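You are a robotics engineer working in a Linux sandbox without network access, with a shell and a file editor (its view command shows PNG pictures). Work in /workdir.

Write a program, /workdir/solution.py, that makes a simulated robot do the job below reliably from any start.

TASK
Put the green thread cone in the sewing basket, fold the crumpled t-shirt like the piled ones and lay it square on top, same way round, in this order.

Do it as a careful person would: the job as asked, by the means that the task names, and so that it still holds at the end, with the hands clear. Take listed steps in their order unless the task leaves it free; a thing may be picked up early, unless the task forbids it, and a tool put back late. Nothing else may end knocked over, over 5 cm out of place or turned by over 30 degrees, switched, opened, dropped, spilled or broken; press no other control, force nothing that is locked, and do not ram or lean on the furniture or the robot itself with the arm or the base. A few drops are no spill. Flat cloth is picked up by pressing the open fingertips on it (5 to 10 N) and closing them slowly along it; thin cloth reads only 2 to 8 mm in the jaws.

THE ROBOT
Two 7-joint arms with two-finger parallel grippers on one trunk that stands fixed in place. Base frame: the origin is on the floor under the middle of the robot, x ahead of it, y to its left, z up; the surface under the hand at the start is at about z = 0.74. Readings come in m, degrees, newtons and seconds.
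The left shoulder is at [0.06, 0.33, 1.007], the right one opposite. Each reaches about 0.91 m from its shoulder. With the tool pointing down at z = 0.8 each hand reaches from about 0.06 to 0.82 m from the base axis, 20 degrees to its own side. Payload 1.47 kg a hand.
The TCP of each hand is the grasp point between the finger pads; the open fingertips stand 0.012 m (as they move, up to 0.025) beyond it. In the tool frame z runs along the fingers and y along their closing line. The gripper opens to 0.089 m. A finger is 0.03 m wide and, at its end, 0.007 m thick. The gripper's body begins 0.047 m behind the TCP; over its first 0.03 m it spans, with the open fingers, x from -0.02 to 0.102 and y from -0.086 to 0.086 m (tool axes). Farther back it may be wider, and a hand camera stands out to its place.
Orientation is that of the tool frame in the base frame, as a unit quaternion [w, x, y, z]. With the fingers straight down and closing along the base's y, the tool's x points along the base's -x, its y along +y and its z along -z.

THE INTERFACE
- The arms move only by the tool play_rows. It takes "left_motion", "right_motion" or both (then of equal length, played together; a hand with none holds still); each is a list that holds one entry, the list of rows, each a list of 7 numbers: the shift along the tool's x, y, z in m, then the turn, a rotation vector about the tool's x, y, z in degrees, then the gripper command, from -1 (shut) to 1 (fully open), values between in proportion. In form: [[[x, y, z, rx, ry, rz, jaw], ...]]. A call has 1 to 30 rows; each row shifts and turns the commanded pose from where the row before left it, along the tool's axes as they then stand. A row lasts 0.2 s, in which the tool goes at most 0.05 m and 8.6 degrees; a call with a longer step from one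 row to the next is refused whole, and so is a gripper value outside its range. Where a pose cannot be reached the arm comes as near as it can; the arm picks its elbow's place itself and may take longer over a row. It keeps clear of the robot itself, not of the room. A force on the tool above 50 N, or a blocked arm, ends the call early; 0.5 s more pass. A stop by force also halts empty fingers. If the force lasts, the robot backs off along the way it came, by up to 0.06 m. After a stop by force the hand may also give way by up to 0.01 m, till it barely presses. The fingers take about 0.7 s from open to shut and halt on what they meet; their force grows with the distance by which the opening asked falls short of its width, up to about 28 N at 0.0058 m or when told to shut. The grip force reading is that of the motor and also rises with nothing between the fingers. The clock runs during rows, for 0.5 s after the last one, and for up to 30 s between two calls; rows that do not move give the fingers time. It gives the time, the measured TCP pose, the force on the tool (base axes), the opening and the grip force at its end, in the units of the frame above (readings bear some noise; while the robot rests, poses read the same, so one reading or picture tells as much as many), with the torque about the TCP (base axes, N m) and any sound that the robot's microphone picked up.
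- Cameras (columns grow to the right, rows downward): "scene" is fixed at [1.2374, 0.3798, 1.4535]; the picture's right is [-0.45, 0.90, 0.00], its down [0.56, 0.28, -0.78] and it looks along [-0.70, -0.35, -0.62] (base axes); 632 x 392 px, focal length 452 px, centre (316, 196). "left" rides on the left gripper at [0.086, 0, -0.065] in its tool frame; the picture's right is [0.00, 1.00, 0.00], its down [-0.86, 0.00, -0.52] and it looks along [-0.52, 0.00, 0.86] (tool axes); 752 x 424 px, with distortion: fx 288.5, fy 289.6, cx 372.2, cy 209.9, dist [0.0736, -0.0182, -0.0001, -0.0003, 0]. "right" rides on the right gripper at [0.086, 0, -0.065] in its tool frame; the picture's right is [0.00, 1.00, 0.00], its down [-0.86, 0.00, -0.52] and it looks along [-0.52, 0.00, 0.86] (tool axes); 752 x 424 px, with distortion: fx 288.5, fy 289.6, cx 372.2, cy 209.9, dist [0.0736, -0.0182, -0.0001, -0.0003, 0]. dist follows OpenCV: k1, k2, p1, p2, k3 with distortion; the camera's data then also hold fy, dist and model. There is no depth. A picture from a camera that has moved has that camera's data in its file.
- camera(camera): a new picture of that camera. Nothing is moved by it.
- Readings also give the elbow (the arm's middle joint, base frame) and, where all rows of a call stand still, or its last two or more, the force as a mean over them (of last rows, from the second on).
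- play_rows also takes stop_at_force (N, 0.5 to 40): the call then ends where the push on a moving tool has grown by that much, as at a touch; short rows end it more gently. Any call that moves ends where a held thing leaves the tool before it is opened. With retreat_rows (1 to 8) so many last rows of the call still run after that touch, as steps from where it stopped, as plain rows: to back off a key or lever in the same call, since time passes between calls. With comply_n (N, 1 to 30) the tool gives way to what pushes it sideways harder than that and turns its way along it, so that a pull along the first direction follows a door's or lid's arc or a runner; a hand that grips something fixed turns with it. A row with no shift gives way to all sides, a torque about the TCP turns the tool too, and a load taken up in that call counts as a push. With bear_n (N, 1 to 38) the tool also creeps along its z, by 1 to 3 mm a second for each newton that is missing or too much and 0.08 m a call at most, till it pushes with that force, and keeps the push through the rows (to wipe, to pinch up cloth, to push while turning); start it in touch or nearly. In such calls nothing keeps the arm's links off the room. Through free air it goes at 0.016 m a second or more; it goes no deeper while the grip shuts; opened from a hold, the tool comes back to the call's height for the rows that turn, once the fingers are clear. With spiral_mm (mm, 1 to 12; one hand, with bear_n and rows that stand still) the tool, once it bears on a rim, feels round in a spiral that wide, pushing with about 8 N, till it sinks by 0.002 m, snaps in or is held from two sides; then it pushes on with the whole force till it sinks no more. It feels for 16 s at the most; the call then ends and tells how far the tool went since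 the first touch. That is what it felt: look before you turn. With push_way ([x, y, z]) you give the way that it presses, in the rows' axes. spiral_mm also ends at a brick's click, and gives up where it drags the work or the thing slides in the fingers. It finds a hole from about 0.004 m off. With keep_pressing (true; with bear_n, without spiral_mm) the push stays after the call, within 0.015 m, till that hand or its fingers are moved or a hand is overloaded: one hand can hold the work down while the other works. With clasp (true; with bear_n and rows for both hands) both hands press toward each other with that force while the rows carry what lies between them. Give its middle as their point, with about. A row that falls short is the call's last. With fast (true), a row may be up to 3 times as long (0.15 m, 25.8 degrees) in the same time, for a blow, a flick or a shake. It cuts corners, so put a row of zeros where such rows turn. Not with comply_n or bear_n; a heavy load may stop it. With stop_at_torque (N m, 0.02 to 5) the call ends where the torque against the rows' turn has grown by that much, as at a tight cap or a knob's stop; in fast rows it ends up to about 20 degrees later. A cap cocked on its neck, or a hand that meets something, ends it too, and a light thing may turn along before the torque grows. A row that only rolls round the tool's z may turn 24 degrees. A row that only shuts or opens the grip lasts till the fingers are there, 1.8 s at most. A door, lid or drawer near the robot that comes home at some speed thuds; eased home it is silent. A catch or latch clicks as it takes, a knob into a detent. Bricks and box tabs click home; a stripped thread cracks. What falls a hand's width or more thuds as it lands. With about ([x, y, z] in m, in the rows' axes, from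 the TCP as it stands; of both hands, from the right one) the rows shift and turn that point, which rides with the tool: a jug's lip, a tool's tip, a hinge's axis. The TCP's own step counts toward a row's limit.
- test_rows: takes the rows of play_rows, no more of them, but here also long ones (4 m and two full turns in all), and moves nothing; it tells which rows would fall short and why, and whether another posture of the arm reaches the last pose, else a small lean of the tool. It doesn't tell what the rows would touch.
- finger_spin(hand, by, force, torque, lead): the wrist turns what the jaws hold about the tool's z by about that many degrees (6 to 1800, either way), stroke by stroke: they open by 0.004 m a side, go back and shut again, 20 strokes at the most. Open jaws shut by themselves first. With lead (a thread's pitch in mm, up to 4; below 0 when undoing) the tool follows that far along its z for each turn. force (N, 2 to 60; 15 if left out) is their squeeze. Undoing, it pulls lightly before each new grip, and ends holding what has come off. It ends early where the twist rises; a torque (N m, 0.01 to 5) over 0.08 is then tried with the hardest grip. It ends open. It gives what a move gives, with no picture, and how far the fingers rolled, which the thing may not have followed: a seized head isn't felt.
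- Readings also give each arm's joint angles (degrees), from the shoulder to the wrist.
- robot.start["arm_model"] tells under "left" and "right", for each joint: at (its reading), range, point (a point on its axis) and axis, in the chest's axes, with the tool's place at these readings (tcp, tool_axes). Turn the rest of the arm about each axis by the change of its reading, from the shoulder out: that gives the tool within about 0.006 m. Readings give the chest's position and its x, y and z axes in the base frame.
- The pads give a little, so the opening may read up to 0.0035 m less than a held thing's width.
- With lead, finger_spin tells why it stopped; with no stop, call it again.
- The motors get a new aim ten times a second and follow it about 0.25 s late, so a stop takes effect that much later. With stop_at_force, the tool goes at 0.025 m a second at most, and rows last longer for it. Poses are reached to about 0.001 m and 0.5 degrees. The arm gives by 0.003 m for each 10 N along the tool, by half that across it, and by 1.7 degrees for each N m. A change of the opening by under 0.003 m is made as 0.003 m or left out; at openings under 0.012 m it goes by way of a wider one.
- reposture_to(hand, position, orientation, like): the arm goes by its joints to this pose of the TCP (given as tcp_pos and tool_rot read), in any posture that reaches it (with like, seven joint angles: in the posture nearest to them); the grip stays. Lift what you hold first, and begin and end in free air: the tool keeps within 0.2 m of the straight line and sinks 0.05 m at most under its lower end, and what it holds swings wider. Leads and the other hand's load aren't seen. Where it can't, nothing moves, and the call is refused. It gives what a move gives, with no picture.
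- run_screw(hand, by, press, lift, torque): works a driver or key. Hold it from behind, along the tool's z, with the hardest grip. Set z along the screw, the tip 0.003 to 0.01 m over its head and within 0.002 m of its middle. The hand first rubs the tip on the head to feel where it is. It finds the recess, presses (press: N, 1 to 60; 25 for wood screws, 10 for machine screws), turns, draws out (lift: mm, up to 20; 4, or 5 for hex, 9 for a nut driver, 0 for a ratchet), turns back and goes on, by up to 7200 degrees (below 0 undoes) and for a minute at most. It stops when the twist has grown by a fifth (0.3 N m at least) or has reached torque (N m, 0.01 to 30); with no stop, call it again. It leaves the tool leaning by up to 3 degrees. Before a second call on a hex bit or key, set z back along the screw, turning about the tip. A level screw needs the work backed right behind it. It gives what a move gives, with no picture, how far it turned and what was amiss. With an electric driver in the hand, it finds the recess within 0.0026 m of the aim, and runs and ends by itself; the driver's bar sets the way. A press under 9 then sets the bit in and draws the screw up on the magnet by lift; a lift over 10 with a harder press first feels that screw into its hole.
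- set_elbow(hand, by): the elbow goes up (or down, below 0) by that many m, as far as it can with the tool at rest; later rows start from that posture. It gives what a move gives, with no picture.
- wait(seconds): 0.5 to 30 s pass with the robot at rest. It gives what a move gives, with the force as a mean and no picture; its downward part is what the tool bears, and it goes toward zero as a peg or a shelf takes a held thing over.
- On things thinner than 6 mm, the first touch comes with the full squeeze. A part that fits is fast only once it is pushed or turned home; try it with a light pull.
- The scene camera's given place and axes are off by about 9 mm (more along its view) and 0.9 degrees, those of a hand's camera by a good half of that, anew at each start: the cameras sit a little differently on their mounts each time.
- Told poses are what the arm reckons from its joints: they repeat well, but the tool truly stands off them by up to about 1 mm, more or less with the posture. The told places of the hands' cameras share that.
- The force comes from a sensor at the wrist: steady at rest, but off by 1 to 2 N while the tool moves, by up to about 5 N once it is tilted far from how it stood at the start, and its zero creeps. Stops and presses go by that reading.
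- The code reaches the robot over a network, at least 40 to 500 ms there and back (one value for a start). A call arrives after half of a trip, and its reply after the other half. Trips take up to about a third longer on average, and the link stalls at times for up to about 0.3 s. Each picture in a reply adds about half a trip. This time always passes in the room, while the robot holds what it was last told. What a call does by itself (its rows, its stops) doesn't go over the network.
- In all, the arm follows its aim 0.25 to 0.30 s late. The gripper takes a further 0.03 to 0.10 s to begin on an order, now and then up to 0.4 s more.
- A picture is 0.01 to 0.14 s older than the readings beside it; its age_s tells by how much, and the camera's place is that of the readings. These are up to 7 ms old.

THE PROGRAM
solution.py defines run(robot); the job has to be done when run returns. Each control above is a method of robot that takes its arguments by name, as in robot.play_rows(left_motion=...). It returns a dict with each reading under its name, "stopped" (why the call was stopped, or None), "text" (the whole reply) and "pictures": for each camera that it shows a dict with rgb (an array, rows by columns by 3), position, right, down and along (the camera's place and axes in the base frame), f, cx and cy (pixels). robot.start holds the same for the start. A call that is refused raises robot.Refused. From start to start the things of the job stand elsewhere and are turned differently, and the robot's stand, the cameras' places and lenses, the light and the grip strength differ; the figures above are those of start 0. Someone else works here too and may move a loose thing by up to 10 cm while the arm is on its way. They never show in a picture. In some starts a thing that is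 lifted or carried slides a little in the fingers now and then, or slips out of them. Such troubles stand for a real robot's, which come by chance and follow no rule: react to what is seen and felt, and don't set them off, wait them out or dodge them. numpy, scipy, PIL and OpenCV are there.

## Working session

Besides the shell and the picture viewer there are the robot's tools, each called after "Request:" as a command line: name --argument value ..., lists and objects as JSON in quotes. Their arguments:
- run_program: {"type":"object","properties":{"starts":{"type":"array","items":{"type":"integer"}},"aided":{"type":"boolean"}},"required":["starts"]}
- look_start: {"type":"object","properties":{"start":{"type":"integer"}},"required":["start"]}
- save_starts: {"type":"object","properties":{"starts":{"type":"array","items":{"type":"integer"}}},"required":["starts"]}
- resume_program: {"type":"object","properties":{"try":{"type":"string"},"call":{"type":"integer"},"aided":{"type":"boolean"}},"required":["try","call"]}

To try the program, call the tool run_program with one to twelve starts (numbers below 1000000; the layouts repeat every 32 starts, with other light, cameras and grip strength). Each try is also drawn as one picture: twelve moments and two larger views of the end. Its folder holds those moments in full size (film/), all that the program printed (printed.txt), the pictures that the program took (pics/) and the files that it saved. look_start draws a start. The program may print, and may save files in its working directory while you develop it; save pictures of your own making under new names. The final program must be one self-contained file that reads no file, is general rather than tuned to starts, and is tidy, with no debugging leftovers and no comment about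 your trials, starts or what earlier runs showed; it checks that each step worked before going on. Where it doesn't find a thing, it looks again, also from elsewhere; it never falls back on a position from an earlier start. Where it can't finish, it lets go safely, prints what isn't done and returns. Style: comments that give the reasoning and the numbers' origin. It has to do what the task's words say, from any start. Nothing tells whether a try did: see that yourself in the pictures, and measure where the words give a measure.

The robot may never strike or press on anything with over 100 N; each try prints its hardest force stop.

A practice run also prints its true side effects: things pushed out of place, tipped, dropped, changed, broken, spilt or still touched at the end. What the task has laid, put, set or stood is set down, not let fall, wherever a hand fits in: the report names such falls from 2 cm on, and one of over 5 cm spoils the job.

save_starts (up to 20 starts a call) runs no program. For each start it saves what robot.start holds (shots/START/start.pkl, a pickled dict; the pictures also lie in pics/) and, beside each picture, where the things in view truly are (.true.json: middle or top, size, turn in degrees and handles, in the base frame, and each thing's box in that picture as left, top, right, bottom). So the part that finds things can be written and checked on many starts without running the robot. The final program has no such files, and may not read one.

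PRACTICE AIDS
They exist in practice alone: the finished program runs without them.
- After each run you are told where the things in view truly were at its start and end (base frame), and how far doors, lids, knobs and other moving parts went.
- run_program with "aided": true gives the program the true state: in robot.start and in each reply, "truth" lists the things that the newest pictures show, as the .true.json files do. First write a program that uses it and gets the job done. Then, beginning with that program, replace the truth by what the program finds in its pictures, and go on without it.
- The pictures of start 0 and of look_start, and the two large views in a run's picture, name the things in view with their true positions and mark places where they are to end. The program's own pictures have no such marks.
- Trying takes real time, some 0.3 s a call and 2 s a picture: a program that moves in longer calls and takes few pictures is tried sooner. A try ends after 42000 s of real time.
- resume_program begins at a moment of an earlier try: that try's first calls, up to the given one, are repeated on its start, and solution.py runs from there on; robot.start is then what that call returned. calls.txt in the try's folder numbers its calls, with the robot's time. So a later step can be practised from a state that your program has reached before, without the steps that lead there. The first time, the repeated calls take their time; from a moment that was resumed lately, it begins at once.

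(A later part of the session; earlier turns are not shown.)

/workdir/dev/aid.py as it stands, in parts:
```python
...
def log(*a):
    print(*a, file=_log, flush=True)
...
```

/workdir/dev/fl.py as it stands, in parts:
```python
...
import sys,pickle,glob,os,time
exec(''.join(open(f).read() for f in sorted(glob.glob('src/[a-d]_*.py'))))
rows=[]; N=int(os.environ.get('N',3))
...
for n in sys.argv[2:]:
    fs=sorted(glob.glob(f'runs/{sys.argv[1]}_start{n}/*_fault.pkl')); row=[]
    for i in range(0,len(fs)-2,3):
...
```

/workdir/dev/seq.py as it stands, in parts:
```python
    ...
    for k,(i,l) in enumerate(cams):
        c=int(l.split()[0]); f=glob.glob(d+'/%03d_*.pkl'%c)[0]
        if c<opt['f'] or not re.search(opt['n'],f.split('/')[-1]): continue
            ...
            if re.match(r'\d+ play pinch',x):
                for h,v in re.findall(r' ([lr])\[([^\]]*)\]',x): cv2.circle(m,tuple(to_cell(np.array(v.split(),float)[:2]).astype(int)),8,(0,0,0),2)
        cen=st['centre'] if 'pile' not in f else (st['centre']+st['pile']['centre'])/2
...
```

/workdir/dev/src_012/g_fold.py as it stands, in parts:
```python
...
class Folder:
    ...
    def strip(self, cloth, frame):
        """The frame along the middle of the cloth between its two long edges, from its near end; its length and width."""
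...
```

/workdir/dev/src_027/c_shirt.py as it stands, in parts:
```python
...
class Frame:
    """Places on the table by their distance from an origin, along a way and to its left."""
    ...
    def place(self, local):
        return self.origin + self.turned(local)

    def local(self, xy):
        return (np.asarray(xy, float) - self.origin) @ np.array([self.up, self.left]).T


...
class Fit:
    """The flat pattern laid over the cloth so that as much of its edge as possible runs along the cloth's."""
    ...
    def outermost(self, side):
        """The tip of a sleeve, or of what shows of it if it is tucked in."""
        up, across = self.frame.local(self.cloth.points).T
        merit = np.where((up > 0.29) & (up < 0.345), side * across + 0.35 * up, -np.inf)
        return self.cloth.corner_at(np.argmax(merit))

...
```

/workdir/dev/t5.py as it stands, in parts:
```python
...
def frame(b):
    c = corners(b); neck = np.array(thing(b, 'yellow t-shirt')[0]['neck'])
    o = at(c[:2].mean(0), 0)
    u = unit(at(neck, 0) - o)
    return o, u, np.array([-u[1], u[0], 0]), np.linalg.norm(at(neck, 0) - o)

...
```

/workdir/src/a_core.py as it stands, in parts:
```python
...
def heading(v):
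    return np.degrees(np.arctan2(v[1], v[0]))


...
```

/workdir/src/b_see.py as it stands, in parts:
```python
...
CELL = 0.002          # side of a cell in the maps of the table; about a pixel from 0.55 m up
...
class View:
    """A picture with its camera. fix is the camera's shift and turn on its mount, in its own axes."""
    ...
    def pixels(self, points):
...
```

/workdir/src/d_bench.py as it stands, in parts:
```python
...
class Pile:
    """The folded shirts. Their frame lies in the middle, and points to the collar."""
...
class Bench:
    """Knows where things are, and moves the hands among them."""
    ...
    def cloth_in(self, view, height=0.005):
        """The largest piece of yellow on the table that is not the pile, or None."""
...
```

View /workdir/dev/v.png

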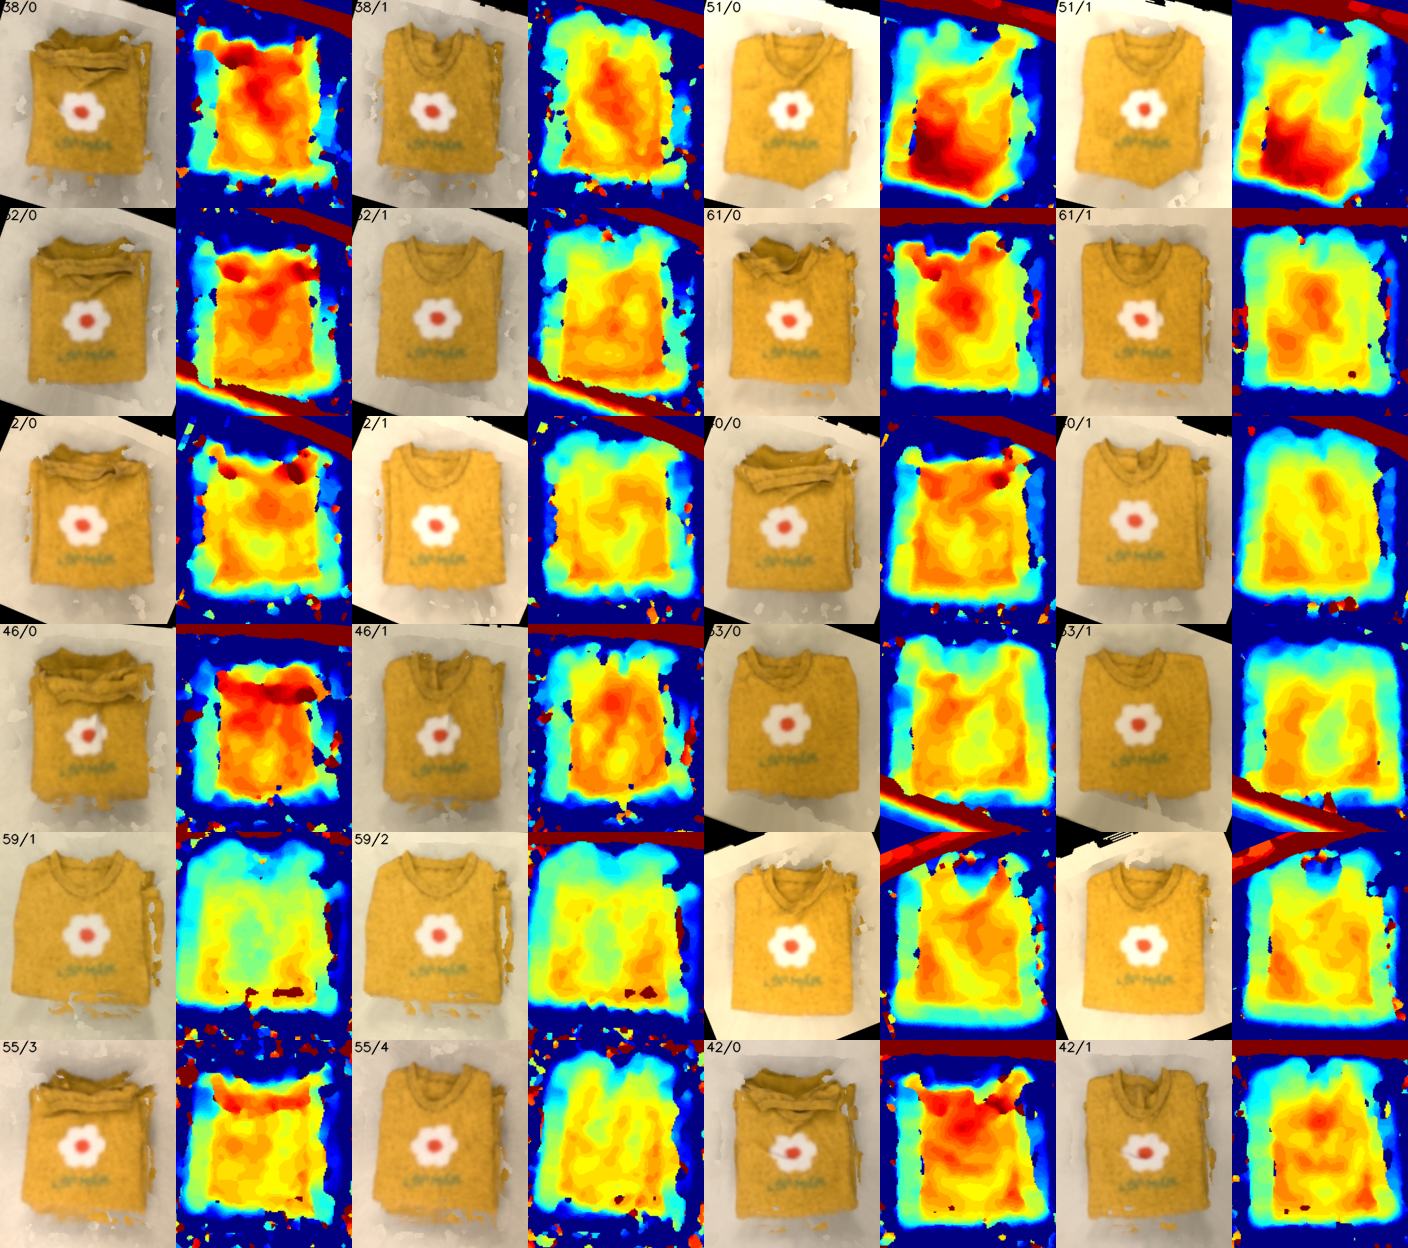

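```bash
cd /workdir; ls runs/028_start51/*.pkl | tail -16; ls runs/028_start59/*.pkl | tail -20; grep -E "EDGE|FIT|BAND" runs/028_start{51,59,53,38,55}/log.txt | cut -c1-150; grep -E " (take|lay):" runs/028_start51/log.txt | cut -c1-260
```

```text
runs/028_start51/174_fold_sides.pkl
runs/028_start51/177_fold_sides.pkl
runs/028_start51/189_run.pkl
runs/028_start51/192_run.pkl
runs/028_start51/203_look_at_packet.pkl
runs/028_start51/207_run.pkl
runs/028_start51/225_see_pile.pkl
runs/028_start51/232_look_at_packet.pkl
runs/028_start51/246_fault.pkl
runs/028_start51/250_fault.pkl
runs/028_start51/253_fault.pkl
runs/028_start51/264_fault.pkl
runs/028_start51/267_fault.pkl
runs/028_start51/271_fault.pkl
runs/028_start51/274_stack_frame.pkl
runs/028_start51/283_stack_frame.pkl
runs/028_start59/118_run.pkl
runs/028_start59/130_run.pkl
runs/028_start59/140_change_hands.pkl
runs/028_start59/153_run.pkl
runs/028_start59/165_run.pkl
runs/028_start59/177_fold_sides.pkl
runs/028_start59/190_run.pkl
runs/028_start59/202_look_at_packet.pkl
runs/028_start59/206_run.pkl
runs/028_start59/216_see_pile.pkl
runs/028_start59/222_look_at_packet.pkl
runs/028_start59/234_fault.pkl
runs/028_start59/237_fault.pkl
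runs/028_start59/241_fault.pkl
runs/028_start59/253_fault.pkl
runs/028_start59/256_fault.pkl
runs/028_start59/259_fault.pkl
runs/028_start59/270_fault.pkl
runs/028_start59/273_fault.pkl
runs/028_start59/276_fault.pkl
runs/028_start51/log.txt:   FIT score 0.26 hem 0 sleeves 0 area 0.031 angle 122 face_up None [ 0.589 -0.458]
runs/028_start51/log.txt:   FIT score 0.34 hem 0 sleeves 0 area 0.039 angle 32 face_up False [ 0.16  -0.358]
runs/028_start51/log.txt:   FIT score 0.39 hem 0 sleeves 0 area 0.066 angle -136 face_up None [ 0.875 -0.017]
runs/028_start51/log.txt:   FIT score 0.34 hem 0 sleeves 0 area 0.068 angle 13 face_up None [ 0.507 -0.216]
runs/028_start51/log.txt:   FIT score 0.56 hem 0 sleeves 1 area 0.079 angle 124 face_up True [ 0.827 -0.415]
runs/028_start51/log.txt:   FIT score 0.29 hem 0 sleeves 0 area 0.051 angle -95 face_up None [0.548 0.037]
runs/028_start51/log.txt:   FIT score 0.69 hem 1 sleeves 1 area 0.101 angle -1 face_up None [ 0.463 -0.164]
runs/028_start51/log.txt:   FIT score 0.93 hem 1 sleeves 1 area 0.138 angle -9 face_up False [ 0.347 -0.038]
runs/028_start51/log.txt:   FIT score 0.68 hem 0 sleeves 0 area 0.107 angle -10 face_up False [ 0.344 -0.038]
runs/028_start51/log.txt:   EDGE 1 85 [0.092 0.093 0.095 0.096 0.096]
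runs/028_start51/log.txt:   BAND [ 0.341 -0.04 ] -9.8 length 0.438 width 0.187 bulge 0.004
runs/028_start51/log.txt:   BAND [ 0.467 -0.059] -11.3 length 0.255 width 0.191 bulge 0.007
runs/028_start51/log.txt:   BAND [ 0.692 -0.028] 176.5 length 0.253 width 0.192 bulge 0.003
runs/028_start59/log.txt:   FIT score 0.25 hem 0 sleeves 0 area 0.031 angle 137 face_up None [ 0.61  -0.177]
runs/028_start59/log.txt:   FIT score 0.32 hem 0 sleeves 0 area 0.040 angle -163 face_up None [0.806 0.282]
runs/028_start59/log.txt:   FIT score 0.60 hem 0 sleeves 0 area 0.094 angle -11 face_up None [0.488 0.243]
runs/028_start59/log.txt:   FIT score 0.56 hem 0 sleeves 1 area 0.092 angle 146 face_up False [0.895 0.06 ]
runs/028_start59/log.txt:   FIT score 0.99 hem 1 sleeves 1 area 0.109 angle -0 face_up None [0.406 0.177]
runs/028_start59/log.txt:   FIT score 1.08 hem 1 sleeves 1 area 0.134 angle 16 face_up False [0.342 0.06 ]
runs/028_start59/log.txt:   FIT score 0.80 hem 0 sleeves 1 area 0.105 angle 15 face_up False [0.339 0.06 ]
runs/028_start59/log.txt:   EDGE 1 86 [0.089 0.09  0.094 0.097 0.097]
runs/028_start59/log.txt:   BAND [0.337 0.068] 12.4 length 0.431 width 0.200 bulge 0.005
runs/028_start59/log.txt:   BAND [0.468 0.095] 13.2 length 0.237 width 0.205 bulge 0.003
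runs/028_start59/log.txt:   BAND [0.686 0.043] -172.6 length 0.237 width 0.205 bulge 0.004
runs/028_start53/log.txt:   FIT score 0.26 hem 0 sleeves 0 area 0.033 angle 168 face_up None [ 0.926 -0.268]
runs/028_start53/log.txt:   FIT score 0.39 hem 0 sleeves 0 area 0.043 angle 62 face_up None [ 0.337 -0.257]
runs/028_start53/log.txt:   FIT score 0.85 hem 0 sleeves 1 area 0.115 angle -12 face_up True [ 0.539 -0.05 ]
runs/028_start53/log.txt:   FIT score 0.51 hem 0 sleeves 0 area 0.083 angle -131 face_up False [0.935 0.066]
runs/028_start53/log.txt:   FIT score 0.77 hem 1 sleeves 1 area 0.105 angle -2 face_up None [ 0.525 -0.098]
runs/028_start53/log.txt:   FIT score 1.17 hem 1 sleeves 1 area 0.137 angle -7 face_up True [ 0.42  -0.013]
runs/028_start53/log.txt:   FIT score 0.40 hem 0 sleeves 0 area 0.064 angle -18 face_up None [0.391 0.094]
runs/028_start53/log.txt:   FIT score 0.43 hem 0 sleeves 0 area 0.064 angle -17 face_up None [0.388 0.09 ]
runs/028_start53/log.txt:   FIT score 0.79 hem 1 sleeves 1 area 0.105 angle -6 face_up None [ 0.514 -0.105]
runs/028_start53/log.txt:   FIT score 1.17 hem 1 sleeves 1 area 0.139 angle -6 face_up True [ 0.424 -0.012]
runs/028_start53/log.txt:   FIT score 0.81 hem 1 sleeves 1 area 0.106 angle -1 face_up None [ 0.455 -0.107]
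runs/028_start53/log.txt:   FIT score 1.00 hem 1 sleeves 1 area 0.134 angle -5 face_up False [ 0.421 -0.01 ]
runs/028_start53/log.txt:   FIT score 0.75 hem 0 sleeves 0 area 0.114 angle -5 face_up False [ 0.419 -0.011]
runs/028_start53/log.txt:   EDGE 1 85 [0.104 0.106 0.116 0.117 0.118]
runs/028_start53/log.txt:   BAND [ 0.417 -0.003] -3.1 length 0.435 width 0.201 bulge 0.004
runs/028_start53/log.txt:   BAND [ 0.519 -0.013] -4.0 length 0.243 width 0.199 bulge 0.004
runs/028_start53/log.txt:   BAND [0.693 0.003] -178.6 length 0.240 width 0.201 bulge 0.002
runs/028_start38/log.txt:   FIT score 0.24 hem 0 sleeves 0 area 0.030 angle 165 face_up None [ 0.69  -0.292]
runs/028_start38/log.txt:   FIT score 0.37 hem 0 sleeves 0 area 0.036 angle -20 face_up None [ 0.141 -0.049]
runs/028_start38/log.txt:   FIT score 0.81 hem 1 sleeves 1 area 0.100 angle 5 face_up None [ 0.462 -0.102]
runs/028_start38/log.txt:   FIT score 1.18 hem 1 sleeves 1 area 0.135 angle 0 face_up True [ 0.345 -0.003]
runs/028_start38/log.txt:   FIT score 0.66 hem 0 sleeves 1 area 0.101 angle 87 face_up True [ 0.505 -0.271]
runs/028_start38/log.txt:   FIT score 0.53 hem 0 sleeves 0 area 0.074 angle 49 face_up None [ 0.635 -0.204]
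runs/028_start38/log.txt:   FIT score 0.78 hem 1 sleeves 1 area 0.120 angle -180 face_up False [ 0.751 -0.058]
runs/028_start38/log.txt:   FIT score 1.04 hem 0 sleeves 1 area 0.135 angle 1 face_up False [ 0.382 -0.055]
runs/028_start38/log.txt:   FIT score 1.12 hem 1 sleeves 1 area 0.140 angle -0 face_up False [ 0.379 -0.045]
runs/028_start38/log.txt:   FIT score 1.07 hem 1 sleeves 1 area 0.135 angle -1 face_up False [0.347 0.002]
runs/028_start38/log.txt:   FIT score 0.69 hem 0 sleeves 0 area 0.105 angle -1 face_up False [0.344 0.001]
runs/028_start38/log.txt:   EDGE 1 86 [0.081 0.088 0.095 0.097 0.098]
runs/028_start38/log.txt:   BAND [ 0.342 -0.006] 0.7 length 0.434 width 0.180 bulge 0.004
runs/028_start38/log.txt:   BAND [ 0.519 -0.007] 1.4 length 0.241 width 0.182 bulge 0.003
runs/028_start38/log.txt:   BAND [0.688 0.011] -176.9 length 0.240 width 0.183 bulge 0.004
runs/028_start55/log.txt:   FIT score 0.23 hem 0 sleeves 0 area 0.031 angle 149 face_up None [ 0.652 -0.103]
runs/028_start55/log.txt:   FIT score 0.23 hem 0 sleeves 0 area 0.033 angle 115 face_up None [0.415 0.082]
runs/028_start55/log.txt:   FIT score 0.33 hem 0 sleeves 0 area 0.046 angle 102 face_up None [ 0.578 -0.119]
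runs/028_start55/log.txt:   FIT score 0.60 hem 0 sleeves 1 area 0.077 angle -141 face_up None [0.871 0.18 ]
runs/028_start55/log.txt:   FIT score 0.93 hem 0 sleeves 1 area 0.094 angle -144 face_up True [0.87  0.208]
runs/028_start55/log.txt:   FIT score 0.65 hem 1 sleeves 1 area 0.093 angle 1 face_up None [0.437 0.076]
runs/028_start55/log.txt:   FIT score 1.09 hem 1 sleeves 1 area 0.132 angle 9 face_up False [ 0.35 -0.  ]
runs/028_start55/log.txt:   FIT score 0.65 hem 0 sleeves 0 area 0.104 angle 8 face_up False [ 0.347 -0.   ]
runs/028_start55/log.txt:   EDGE 1 86 [0.086 0.087 0.089 0.092 0.094]
runs/028_start55/log.txt:   BAND [0.344 0.004] 6.6 length 0.430 width 0.179 bulge 0.005
runs/028_start55/log.txt:   BAND [0.505 0.03 ] 2.7 length 0.238 width 0.179 bulge 0.006
runs/028_start55/log.txt:   BAND [0.689 0.004] -178.2 length 0.238 width 0.181 bulge 0.007
runs/028_start55/log.txt:   FIT score 0.25 hem 0 sleeves 0 area 0.019 angle 63 face_up None [ 0.483 -0.266]
runs/028_start55/log.txt:   FIT score 0.37 hem 0 sleeves 0 area 0.046 angle -172 face_up None [0.524 0.16 ]
runs/028_start55/log.txt:   FIT score 0.76 hem 0 sleeves 1 area 0.087 angle 52 face_up None [ 0.578 -0.099]
runs/028_start55/log.txt:   FIT score 0.50 hem 0 sleeves 0 area 0.081 angle 137 face_up False [ 0.895 -0.082]
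runs/028_start55/log.txt:   FIT score 0.75 hem 1 sleeves 1 area 0.095 angle -5 face_up None [0.475 0.093]
runs/028_start55/log.txt:   FIT score 1.11 hem 1 sleeves 1 area 0.133 angle 14 face_up False [ 0.343 -0.006]
runs/028_start55/log.txt:   FIT score 0.77 hem 0 sleeves 0 area 0.106 angle 13 face_up False [ 0.339 -0.003]
runs/028_start55/log.txt:   EDGE 1 86 [0.084 0.089 0.092 0.096 0.097]
runs/028_start55/log.txt:   BAND [ 0.342 -0.003] 13.6 length 0.429 width 0.180 bulge 0.005
runs/028_start55/log.txt:   BAND [0.483 0.033] 11.4 length 0.238 width 0.179 bulge 0.006
runs/028_start55/log.txt:   BAND [0.689 0.001] -178.5 length 0.235 width 0.181 bulge 0.005
91 play lay:1427 t=118.4 r=49 l[ 0.35  -0.017  1.159] F[-0.3 -0.1 -0.6] w0.0034 j[28 -5 20 91  4 92 65] r[ 0.35  -0.292  1.16 ] F[-0.3  0.  -0.1] w0.0030 j[ 12 -32  -4 114   1  98  12]
92 play lay:1429 t=122.5 r=78 l[0.35  0.059 1.16 ] F[-0.6 -1.6 -0.4] w0.0034 j[ 25 -15  14 101   6  92  56] r[ 0.351 -0.369  1.16 ] F[-0.1  1.9 -0.2] w0.0030 j[  9 -33 -12 114  -3  98   2] 
93 play lay:1434 t=126.5 r=100 l[0.734 0.057 0.784] F[ 0.  -1.3  0.8] w0.0034 j[18 60  6 57 -3 55 40] r[ 0.738 -0.366  0.784] F[0.2 1.8 1. ] w0.0030 j[  2  54 -10  67  14  60  -6]
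103 play lay:1427 t=146.7 r=70 l[0.35  0.02  1.159] F[-0.2 -0.1 -0.1] w0.0023 j[ 18 -11  24  96   6  92  56] r[ 0.352 -0.33   1.16 ] F[ 0.3  0.  -0.2] w0.0027 j[ 15 -34 -11 115  -3  98  40]
104 play lay:1429 t=149.5 r=55 l[0.35  0.063 1.16 ] F[-0.1 -2.4 -0.5] w0.0023 j[ 14 -17  22 101   8  92  49] r[ 0.352 -0.373  1.16 ] F[-0.1  2.7 -0.2] w0.0027 j[ 13 -34 -15 114  -5  98  34] 
105 play lay:1434 t=153.5 r=87 l[0.734 0.061 0.781] F[-0.3 -1.5  0.6] w0.0023 j[ 14  61  13  57 -10  56  38] r[ 0.734 -0.368  0.781] F[-0.1  1.7  1.2] w0.0027 j[  4  55 -14  66  17  61  22]
118 play lay:1427 t=173.9 r=74 l[0.352 0.004 1.16 ] F[ 0.   0.2 -0.1] w0.0034 j[24 -8 21 94  5 92 56] r[ 0.35  -0.312  1.161] F[-0.2  0.2 -0.3] w0.0046 j[ 20 -34 -12 114  -4  99  17]
119 play lay:1429 t=176.6 r=68 l[0.351 0.046 1.16 ] F[-0.5 -2.1 -0.2] w0.0034 j[ 22 -14  17  99   7  92  50] r[ 0.35  -0.355  1.161] F[-0.1  2.4 -0.2] w0.0046 j[ 19 -34 -16 114  -6  99  12] 
120 play lay:1434 t=180.6 r=89 l[0.732 0.046 0.783] F[ 0.3 -2.1  0.6] w0.0034 j[17 59  9 60 -6 52 36] r[ 0.736 -0.352  0.784] F[-0.6  1.9  1. ] w0.0046 j[  8  55 -18  67  20  61  -5]
141 play lay:1427 t=217.9 r=60 l[0.349 0.031 1.161] F[-0.1  0.1 -0.6] w0.0023 j[ 13 -13  26  97   8  93  78] r[ 0.351 -0.339  1.16 ] F[-0.1  0.  -0.2] w0.0027 j[ 37 -38 -24 114 -12 100  22]
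142 play lay:1429 t=221.3 r=68 l[0.349 0.086 1.161] F[ 0.  -2.2 -0.5] w0.0027 j[  9 -20  22 104  10  94  70] r[ 0.351 -0.396  1.159] F[-0.1  1.7 -0.1] w0.0027 j[ 36 -39 -30 113 -16 101  16] 
143 play lay:1434 t=225.3 r=77 l[0.734 0.082 0.782] F[ 0.  -1.3  0.4] w0.0023 j[ 12  61  14  56 -11  59  62] r[ 0.736 -0.395  0.783] F[-0.2  1.1  1.1] w0.0027 j[ 14  60 -35  64  37  66 -15]
154 play lay:1427 t=246.3 r=68 l[0.803 0.016 1.204] F[ 0.6  0.2 -0.9] w0.0023 j[  5  38  30  57 -18  31  19] r[ 0.764 -0.241  1.211] F[0.2 1.  0. ] w0.0046 j[ 23  28 -29  56  24  65   7]
155 play lay:1429 t=247.9 r=27 l[0.804 0.027 1.205] F[ 0.1 -1.7 -0.9] w0.0023 j[  3  38  31  58 -16  31  17] r[ 0.762 -0.252  1.211] F[-0.1  2.8  0.4] w0.0046 j[ 22  28 -29  57  24  65   6] 
156 play lay:1434 t=253.2 r=114 l[0.367 0.09  0.78 ] F[ 0.  -0.4  0.1] w0.0023 j[  7   4  26 156 -39   7  61] r[ 0.327 -0.163  0.779] F[0.1 0.6 0.2] w0.0046 j[ 43  -7 -11 164 -27  20  68]
234 play take:1842 t=407.4 r=4 l[0.487 0.065 0.799] F[ 0.   0.5 -0.4] w0.0889 j[ 26  17   6 129   2  26 -64] r[ 0.476 -0.094  0.798] F[-0.4 -0.4  0.3] w0.0889 j[ 39  14 -10 134  10  24 115]
236 play take:1845 t=412.4 r=77 l[0.522 0.062 0.772] F[-0.1 -0.1  2.9] w0.0076 j[ 30  24   0 128  -5  12 -59] r[ 0.511 -0.096  0.77 ] F[-1.   1.   2.9] w0.0068 j[ 41  21 -12 134   9  10 115]
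237 play take:1846 t=414.6 r=61 l[0.543 0.061 0.836] F[ 0.1  0.1 -0.3] w0.0072 j[ 26  18   3 122  -2  27 -63] r[ 0.533 -0.098  0.836] F[-0.3 -0.1  0. ] w0.0068 j[ 42  14 -15 127   6  25 115]
238 play lay:1862 t=421.2 r=146 l[ 0.316 -0.354  0.999] F[-0.3  0.2 -1.3] w0.0072 j[65 43  9 55 -6 66 -4] r[ 0.355 -0.511  0.996] F[ 0.  -0.1  0.1] w0.0065 j[  9 -28 -37 132 -12  75  56]
239 play lay:1869 t=425.4 r=127 l[ 0.504 -0.302  0.828] F[-0.2  0.9 -0.3] w0.0072 j[ 43  60  15  58   7  44 -32] r[ 0.544 -0.464  0.825] F[0.3 0.1 0.4] w0.0065 j[ 14  32 -34 101  16  68  50]
240 play lay:1874 t=428.8 r=56 l[ 0.553 -0.292  0.827] F[ 0.1  0.7 -0.3] w0.0350 j[ 53  61  -1  56  -7  39 -18] r[ 0.593 -0.452  0.821] F[-0.2 -0.2  0.3] w0.0346 j[ 11  26 -29 112  31  45  39]
```

View /workdir/runs/028_start51/film.png

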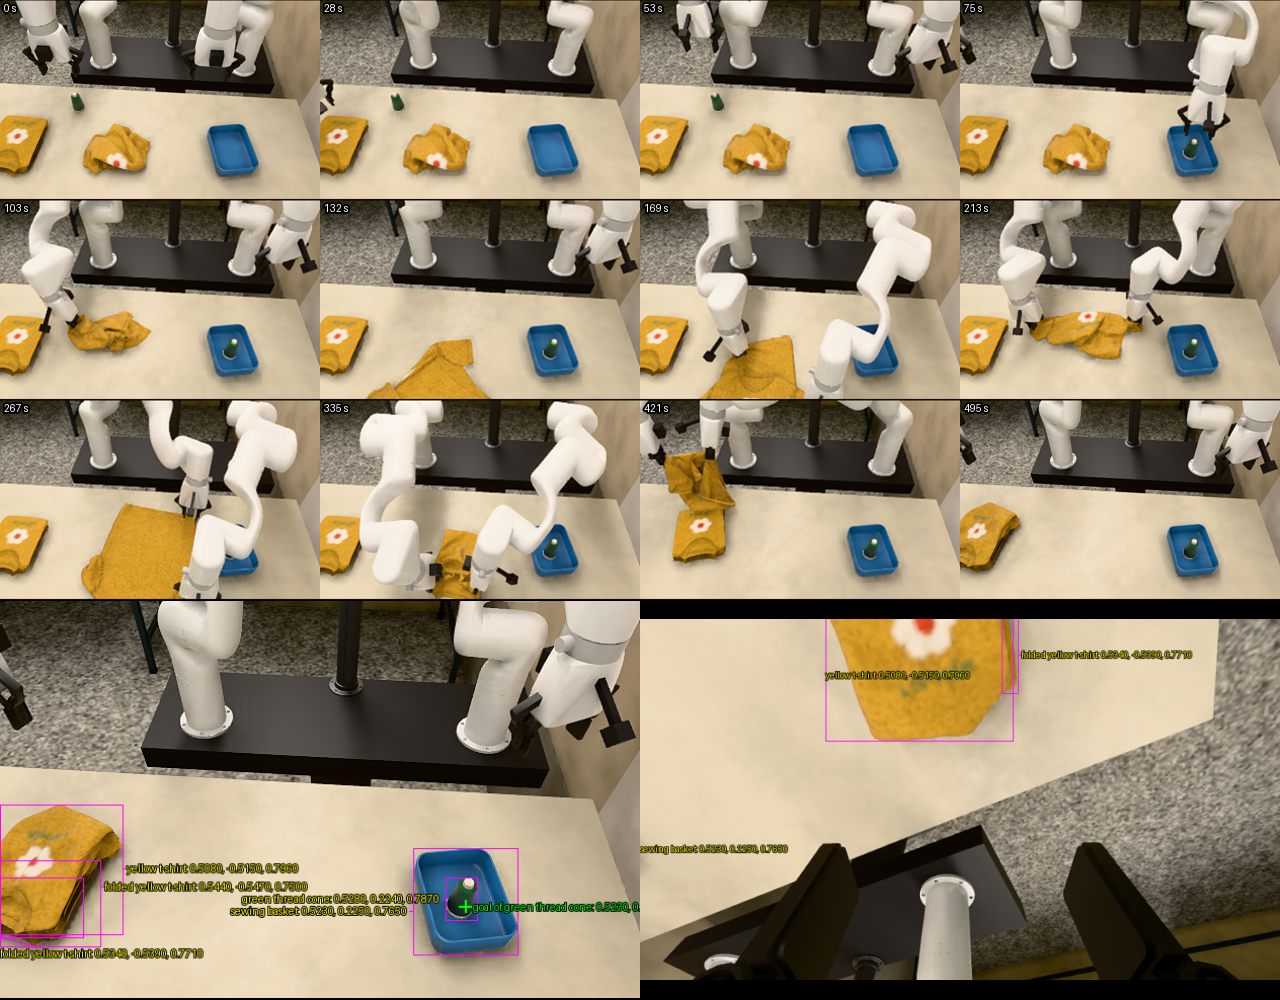

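```bash
cd /workdir; cat > dev/pk.py <<'E'
# usage: pk.py run starts... : flat, half, strip, packet, spun packet of the last round
import sys,pickle,glob,os,re
exec(''.join(open(f).read() for f in sorted(glob.glob('src/[a-d]_*.py'))))
rows=[]; sc=float(os.environ.get('S',0.9))
for n in sys.argv[2:]:
    d=f'runs/{sys.argv[1]}_start{n}'; L=open(d+'/log.txt').read().splitlines(); items=[]; cam=None
    for i,l in enumerate(L):
        if ' came ' in l: cam=int(l.split()[0])
        if re.match(r'\s+(FIT|BAND)',l): items.append((cam,l))
    k=max(i for i,(c,l) in enumerate(items) if 'FIT' in l); row=[]
    for c,l in items[k-1:k+4]:
        p=pickle.load(open(glob.glob(d+'/%03d_*.pkl'%c)[0],'rb')); v=View(p[0],p[3]['fix']['right'])
        o=np.array(re.search(r'\[([^\]]*)\]',l).group(1).split(),float); a=float(re.search(r'angle (\S+)',l).group(1)) if 'FIT' in l else float(l.split(']')[1].split()[0])
        fr=Frame(o,a); W=0.26 if 'FIT' in l else 0.13; cell=CELL/sc
        r,cc=np.mgrid[:int(0.48/cell),:int(2*W/cell)]; xy=fr.place(np.stack([0.455-r*cell,W-cc*cell],-1))
        m=cv2.remap(np.ascontiguousarray(p[0]['rgb']),v.pixels(np.dstack([xy,np.full(r.shape,0.746 if 'FIT' in l else 0.752)])).astype(np.float32),None,cv2.INTER_CUBIC)[:,:,::-1].copy()
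        cv2.putText(m,'%s:%d'%(n,c)+(' '+' '.join(l.split()[-5:-2:2]) if 'BAND' in l else ''),(1,9),0,0.3,(0,0,0),1,cv2.LINE_AA); row.append(m)
    rows.append(np.hstack(row))
w=max(r.shape[1] for r in rows); rows=[np.pad(r,((0,0),(0,w-r.shape[1]),(0,0))) for r in rows]
if os.environ.get('TWO'):
    rows+=[rows[0]*0]*(len(rows)%2); rows=[np.hstack(rows[i:i+2]) for i in range(0,len(rows),2)]
cv2.imwrite('dev/v.png',np.vstack(rows))
E
S=1.35 python3 dev/pk.py 028 51 59 53 43
```

```text
(no output)
```

View /workdir/dev/v.png

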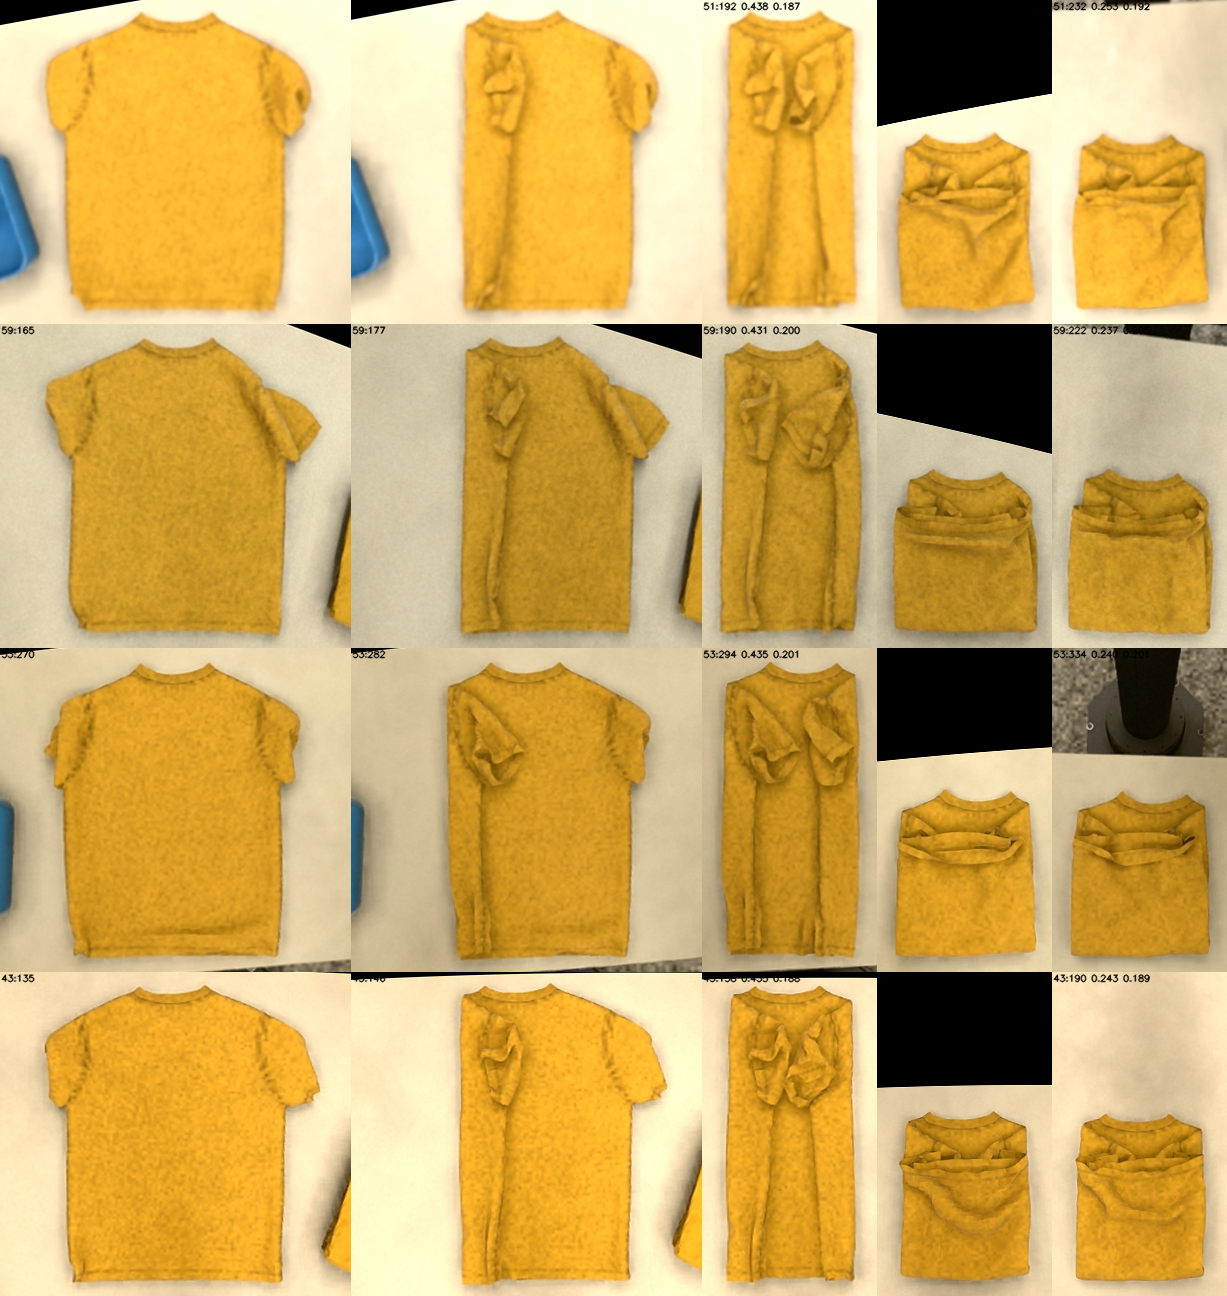

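```bash
cd /workdir; for n in 61 40 55 38; do echo == $n; grep -E "carry:|follow|left the tool" runs/028_start$n/log.txt | cut -c1-200; done; echo; grep -E "carry:|left the tool" runs/027_start2/log.txt | cut -c1-200 | head -50
```

```text
== 61
55 came carry:1231 left []
56 play carry:1234 t=63.3 r=1 l[ 0.434 -0.173  0.858] F[-0.5 -0.2  0.3] w0.0751 j[ 28  42  35  83 -26  63  14]
57 play carry:1235 t=66.7 r=2 l[ 0.433 -0.172  0.788] F[-0.3 -0.4  0.4] w0.0751 j[ 29  47  32  86 -28  55  16]
58 play carry:1237 t=68.5 r=2 l[ 0.433 -0.172  0.788] F[-0.1  0.   0.2] w0.0416 j[ 29  47  32  86 -28  55  16]
59 play carry:1241 t=70.2 r=2 l[ 0.449 -0.107  0.878] F[-0.2 -0.3  0.4] w0.0000 j[ 20  31  35  96 -20  59  15] 
   !! stopped in row 6 (left hand): the held thing left the tool; the commanded pose is now the measured one
   TROUBLE stopped in row 6 (left hand): the held thing left the tool; the commanded pose is now the measured one move carry run
77 came carry:1231 left []
78 play carry:1234 t=95.3 r=1 l[ 0.435 -0.178  0.859] F[-0.6  0.1  0.1] w0.0757 j[ 28  43  36  81 -26  64  15]
79 play carry:1235 t=98.9 r=2 l[ 0.435 -0.178  0.788] F[-0.1  0.1  0.5] w0.0757 j[ 30  48  33  84 -29  56  16]
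80 play carry:1237 t=100.7 r=1 l[ 0.435 -0.178  0.788] F[-0.2  0.2  0.7] w0.0416 j[ 30  48  33  84 -29  56  16]
81 play carry:1241 t=106.8 r=6 l[0.605 0.515 0.878] F[-0.5 -0.2 -0.6] w0.0416 j[-28  25  11  99  -6  56   6]
82 came follow_basket:1255 left []
83 play carry:1247 t=108.2 r=1 l[0.606 0.516 0.819] F[-0.8  0.  -0.5] w0.0416 j[-28  30  10 102  -7  48   7]
84 play carry:1248 t=110.2 r=2 l[0.606 0.515 0.792] F[-0.4  0.2  0.4] w0.0416 j[-27  33  10 102  -7  45   7] 
85 play carry:1250 t=112.6 r=2 l[0.605 0.514 0.889] F[-0.2 -0.2  0.1] w0.0668 j[-28  25  10  98  -5  58   6]
== 40
52 came carry:1231 left []
53 play carry:1234 t=55.4 r=1 l[ 0.384 -0.018  0.859] F[-0.4 -0.3 -0.1] w0.0740 j[ 12  12  36 124  -9  47   6]
54 play carry:1235 t=58.8 r=2 l[ 0.384 -0.018  0.788] F[-0.3 -0.3 -0.1] w0.0740 j[ 16  21  31 126 -18  37  12]
55 play carry:1237 t=60.8 r=2 l[ 0.384 -0.019  0.788] F[-0.5  0.   0.1] w0.0420 j[ 16  21  31 126 -18  37  13]
56 play carry:1241 t=62.7 r=2 l[0.4   0.045 0.879] F[-0.2 -0.2  0. ] w0.0000 j[  8   2  33 130  -2  48   3] 
   !! stopped in row 6 (left hand): the held thing left the tool; the commanded pose is now the measured one
   TROUBLE stopped in row 6 (left hand): the held thing left the tool; the commanded pose is now the measured one move carry run
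71 came carry:1231 left []
72 play carry:1234 t=81.0 r=1 l[ 0.384 -0.007  0.858] F[-0.4 -0.2 -0.2] w0.0745 j[ 11  10  36 126  -8  46   6]
73 play carry:1235 t=84.4 r=2 l[ 0.384 -0.007  0.788] F[-0.3 -0.1  0.1] w0.0745 j[ 14  19  32 129 -17  36  12]
74 play carry:1237 t=86.9 r=3 l[ 0.384 -0.008  0.788] F[-0.1 -0.4 -0.1] w0.0420 j[ 15  20  31 128 -17  36  12]
75 play carry:1241 t=90.7 r=4 l[0.488 0.375 0.878] F[-0.5 -0.2 -0.2] w0.0000 j[-15   0   9 133   0  47  -8] 
   !! stopped in row 17 (left hand): the held thing left the tool; the commanded pose is now the measured one
   TROUBLE stopped in row 17 (left hand): the held thing left the tool; the commanded pose is now the measured one move carry run
90 came carry:1231 left []
91 play carry:1234 t=106.8 r=1 l[0.493 0.312 0.858] F[-0.1 -0.2  0. ] w0.0748 j[-11   2  13 134  -1  44   1]
92 play carry:1235 t=110.2 r=2 l[0.493 0.313 0.788] F[-0.3 -0.3  0.1] w0.0748 j[-10  12  12 136  -5  32   4]
93 play carry:1237 t=111.9 r=2 l[0.492 0.313 0.788] F[-0.1 -0.1  0.1] w0.0423 j[-10  12  12 137  -5  32   4]
94 play carry:1241 t=114.6 r=3 l[0.525 0.512 0.878] F[-0.8 -0.2 -0.7] w0.0423 j[-21  11   0 118   0  50   6]
95 came follow_basket:1255 left []
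96 play carry:1247 t=115.9 r=1 l[0.526 0.511 0.818] F[-0.3 -0.3 -0.7] w0.0423 j[-24  18   3 121  -1  41   7]
97 play carry:1248 t=117.9 r=2 l[0.526 0.512 0.792] F[-0.4 -0.1  0.2] w0.0423 j[-24  21   3 121  -2  38   7] 
98 play carry:1250 t=120.3 r=2 l[0.525 0.511 0.888] F[-0.4  0.  -0.3] w0.0668 j[-24  11   3 117  -1  52   7]
== 55
55 came carry:1231 left []
56 play carry:1234 t=65.2 r=1 l[ 0.278 -0.104  0.858] F[0.1 0.1 0.2] w0.0747 j[ 24  14  41 122 -13  47  10]
57 play carry:1235 t=68.7 r=2 l[ 0.278 -0.103  0.788] F[0.4 0.1 0. ] w0.0747 j[ 28  24  36 124 -22  38  16]
58 play carry:1237 t=70.5 r=2 l[ 0.278 -0.103  0.788] F[0.3 0.  0.1] w0.0418 j[ 28  24  36 124 -22  38  16]
59 play carry:1241 t=73.3 r=3 l[0.363 0.12  0.878] F[0.  0.1 0. ] w0.0000 j[  8 -14  27 146   9  47  -7] 
   !! stopped in row 12 (left hand): the held thing left the tool; the commanded pose is now the measured one
   TROUBLE stopped in row 12 (left hand): the held thing left the tool; the commanded pose is now the measured one move carry run
78 came carry:1231 left []
79 play carry:1234 t=98.8 r=1 l[0.344 0.061 0.858] F[0.1 0.2 0.1] w0.0747 j[ 14  -6  30 142   4  43  -3]
80 play carry:1235 t=102.3 r=2 l[0.345 0.061 0.788] F[ 0.2 -0.1  0.4] w0.0747 j[ 14   6  29 145  -6  30   4]
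81 play carry:1237 t=104.2 r=2 l[0.344 0.061 0.788] F[0.  0.  0.3] w0.0418 j[ 14   6  29 145  -6  30   4]
82 play carry:1241 t=108.6 r=5 l[0.498 0.481 0.878] F[ 0.1 -0.1 -0.3] w0.0400 j[-17   5  -2 126   0  49  -2]
83 came follow_basket:1255 left []
84 play carry:1247 t=110.1 r=1 l[0.499 0.481 0.818] F[-0.1 -0.1 -0.5] w0.0400 j[-17  12  -2 129   1  39  -3]
85 play carry:1248 t=112.0 r=3 l[0.499 0.481 0.801] F[0.3 0.4 0.2] w0.0400 j[-20  14   1 130   0  36  -2] 
86 play carry:1250 t=114.3 r=2 l[0.498 0.481 0.888] F[-0.2  0.4 -0.3] w0.0648 j[-20   4   1 126   0  50  -2]
== 38
52 came carry:1231 left []
53 play carry:1234 t=56.0 r=1 l[ 0.337 -0.375  0.86 ] F[-0.3 -0.1  0. ] w0.0740 j[ 58  52  17  65 -18  45   9]
54 play carry:1235 t=59.5 r=3 l[ 0.337 -0.375  0.791] F[0.  0.2 0.3] w0.0740 j[ 59  58  16  66 -20  38  10]
55 play carry:1237 t=61.3 r=2 l[ 0.338 -0.375  0.791] F[0.1 0.3 0.4] w0.0420 j[ 59  58  16  66 -20  38  10]
56 play carry:1241 t=67.5 r=7 l[0.434 0.346 0.88 ] F[-0.1  0.  -0.5] w0.0420 j[  9 -22 -14 162 -17  21  17]
57 came follow_basket:1255 left []
58 play carry:1247 t=68.9 r=1 l[0.434 0.345 0.82 ] F[-0.1  0.2 -0.2] w0.0420 j[  5  -9 -12 164 -22   6  21]
59 play carry:1248 t=70.9 r=2 l[0.435 0.346 0.795] F[0.1 0.1 0.6] w0.0420 j[ -1  -2  -8 163 -32  -1  30] 
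60 play carry:1250 t=73.4 r=2 l[0.434 0.346 0.891] F[-0.2  0.5  0. ] w0.0668 j[  9 -24 -13 161 -16  24  16]

50 came carry:1181 left [([[0.597, 0.066, 0.741], [0.577, 0.05, 0.741], [0.593, -0.019, 0.741], [0.524, 0.083, 0.747]], [0.647, 0.011, 0.75], 0.23, 0.808)]
51 play carry:1184 t=55.6 r=1 l[0.434 0.01  0.858] F[ 0.1 -0.4  0.3] w0.0757 j[ 11  14  31 121 -10  47   7]
52 play carry:1185 t=59.1 r=3 l[0.434 0.01  0.788] F[ 0.  -0.1  0.2] w0.0757 j[ 14  22  27 123 -16  38  12]
53 play carry:1187 t=60.9 r=2 l[0.434 0.01  0.788] F[0.  0.4 0.3] w0.0416 j[ 14  23  27 123 -16  38  12]
54 play carry:1191 t=62.5 r=2 l[0.449 0.038 0.878] F[ 0.5 -0.5  0. ] w0.0000 j[  8  11  30 121  -7  50   5] 
   !! stopped in row 5 (left hand): the held thing left the tool; the commanded pose is now the measured one
   TROUBLE stopped in row 5 (left hand): the held thing left the tool; the commanded pose is now the measured one move carry run
69 came carry:1181 left [([[0.597, 0.066, 0.741], [0.577, 0.05, 0.741], [0.593, -0.019, 0.741], [0.524, 0.083, 0.747]], [0.647, 0.011, 0.75], 0.23, 0.808)]
70 play carry:1184 t=83.4 r=1 l[0.436 0.011 0.857] F[ 0.  -0.4  0. ] w0.0759 j[ 10  14  31 121 -10  47   7]
71 play carry:1185 t=86.8 r=3 l[0.436 0.01  0.788] F[0.2 0.  0. ] w0.0759 j[ 13  23  28 123 -17  38  12]
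72 play carry:1187 t=88.1 r=2 l[0.436 0.01  0.788] F[ 0.1 -0.1 -0.4] w0.0420 j[ 13  23  28 123 -17  38  12]
73 play carry:1191 t=90.7 r=8 l[0.52  0.169 0.878] F[ 0.  -0.4  0.4] w0.0000 j[ -1  10  21 121  -5  50   3] 
   !! stopped in row 10 (left hand): the held thing left the tool; the commanded pose is now the measured one
   TROUBLE stopped in row 10 (left hand): the held thing left the tool; the commanded pose is now the measured one move carry run
88 came carry:1181 left [([[0.597, 0.066, 0.741], [0.577, 0.05, 0.741], [0.593, -0.019, 0.741], [0.524, 0.083, 0.747]], [0.647, 0.011, 0.75], 0.23, 0.808)]
89 play carry:1184 t=110.5 r=1 l[0.49  0.127 0.858] F[ 0.4  0.1 -0.4] w0.0752 j[ 38  10 -13 125   3  46  -2]
90 play carry:1185 t=114.0 r=3 l[0.489 0.127 0.788] F[ 0.2  0.2 -0.2] w0.0752 j[ 36  18 -11 127   6  35  -4]
91 play carry:1187 t=115.8 r=8 l[0.489 0.127 0.788] F[ 0.5  0.2 -0.2] w0.0416 j[ 36  18 -11 127   6  35  -4]
92 play carry:1191 t=118.6 r=12 l[0.592 0.311 0.878] F[ 0.4 -0.3  0.1] w0.0000 j[ 24  19 -24 110   9  53  -6] 
   !! stopped in row 11 (left hand): the held thing left the tool; the commanded pose is now the measured one
   TROUBLE stopped in row 11 (left hand): the held thing left the tool; the commanded pose is now the measured one move carry run
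107 came carry:1181 left [([[0.597, 0.066, 0.741], [0.577, 0.05, 0.741], [0.593, -0.019, 0.741], [0.524, 0.083, 0.747]], [0.647, 0.011, 0.75], 0.23, 0.808)]
108 play carry:1184 t=138.8 r=1 l[0.557 0.254 0.858] F[ 0.6 -0.2  0.2] w0.0752 j[ -7  15  16 118  -6  48   4]
109 play carry:1185 t=142.3 r=4 l[0.557 0.254 0.788] F[-0.2 -0.3 -0.3] w0.0752 j[ -6  23  15 120  -9  38   6]
110 play carry:1187 t=144.1 r=2 l[0.557 0.255 0.788] F[-0.1 -0.2  0. ] w0.0416 j[ -6  22  15 120  -9  38   6]
111 play carry:1191 t=146.0 r=2 l[0.615 0.356 0.877] F[ 0.   0.4 -0.8] w0.0059 j[-12  22  11 104  -5  55  -1] 
   !! stopped in row 8 (left hand): the held thing left the tool; the commanded pose is now the measured one
   TROUBLE stopped in row 8 (left hand): the held thing left the tool; the commanded pose is now the measured one move carry run
127 came carry:1181 left [([[0.597, 0.066, 0.741], [0.577, 0.05, 0.741], [0.593, -0.019, 0.741], [0.524, 0.083, 0.747]], [0.647, 0.011, 0.75], 0.23, 0.808)]
128 play carry:1184 t=169.1 r=1 l[0.589 0.295 0.859] F[ 0.3 -0.1  0.3] w0.0752 j[ -8  19  13 112  -6  50   4]
129 play carry:1185 t=172.6 r=3 l[0.589 0.295 0.787] F[ 0.1 -0.3 -0.2] w0.0752 j[ -7  26  11 114  -8  40   6]
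130 play carry:1187 t=174.4 r=2 l[0.589 0.295 0.788] F[ 0.  -0.2 -0.1] w0.0416 j[ -7  26  12 114  -8  41   5]
131 play carry:1191 t=177.0 r=3 l[0.686 0.48  0.879] F[-0.2  0.  -0.6] w0.0416 j[-17  39   5  77  -3  64  -1]
133 play carry:1197 t=178.7 r=2 l[0.686 0.479 0.818] F[-0.1  0.1 -0.5] w0.0416 j[-16  43   4  80  -4  57   0]
134 play carry:1198 t=180.8 r=3 l[0.686 0.479 0.792] F[ 0.5 -0.6  0.1] w0.0416 j[-18  45   6  81  -5  54   1] 
135 play carry:1200 t=183.3 r=2 l[0.686 0.479 0.888] F[-0.1  0.  -0.8] w0.0669 j[-18  38   6  76  -4  66   0]
```

```bash
cd /workdir; cat > /tmp/sh.py <<'E'
import sys,pickle,glob,os,re
exec(''.join(open(f).read() for f in sorted(glob.glob('src/[a-h]_*.py'))))
for d in sorted(glob.glob('runs/02[678]_start*')):
    L=open(d+'/log.txt').read().splitlines(); items=[]; cam=None
    for i,l in enumerate(L):
        if ' came ' in l: cam=int(l.split()[0])
        if re.match(r'\s+(FIT|BAND|EDGE)',l): items.append((cam,l))
    for k,(c,l) in enumerate(items):
        if 'EDGE' in l and 'FIT' in items[k-2][1]:
            c,l2=items[k-2]; p=pickle.load(open(glob.glob(d+'/%03d_*.pkl'%c)[0],'rb')); st=p[3]; q=st['pile']
            b=Bench.__new__(Bench); b.__dict__.update(st); b.pile=Pile(Frame(q['centre'],heading(q['up'])),q['length'],q['width'],q['dot'])
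            cl=b.cloth_in(View(p[0],st['fix']['right'])); o=np.array(re.search(r'\[([^\]]*)\]',l2).group(1).split(),float); fit=Fit(cl,Frame(o,float(re.search(r'angle (\S+)',l2).group(1))))
            up,ac=fit.frame.local(cl.points).T
            sh=[[up[abs(s*ac-a)<0.004].max() for a in (0.095,0.13)] for s in (1,-1)]
            tips=[abs(fit.frame.local(fit.outermost(s).xy)[1]) for s in (1,-1)]
            nxt=items[k+1][1] if k+1<len(items) and 'BAND' in items[k+1][1] else ''
            print(d[5:],c,'shoulder',np.round(sh,3).tolist(),'tips',np.round(tips,3),l.split('[')[1].strip(']'),'|',nxt.split('length')[-1])
E
python3 /tmp/sh.py
```

```text
Traceback (most recent call last):
  File "/tmp/sh.py", line 12, in <module>
    cl=b.cloth_in(View(p[0],st['fix']['right'])); o=np.array(re.search(r'\[([^\]]*)\]',l2).group(1).split(),float); fit=Fit(cl,Frame(o,float(re.search(r'angle (\S+)',l2).group(1))))
  File "<string>", line 1062, in cloth_in
AttributeError: 'Bench' object has no attribute 'pile_top'
```

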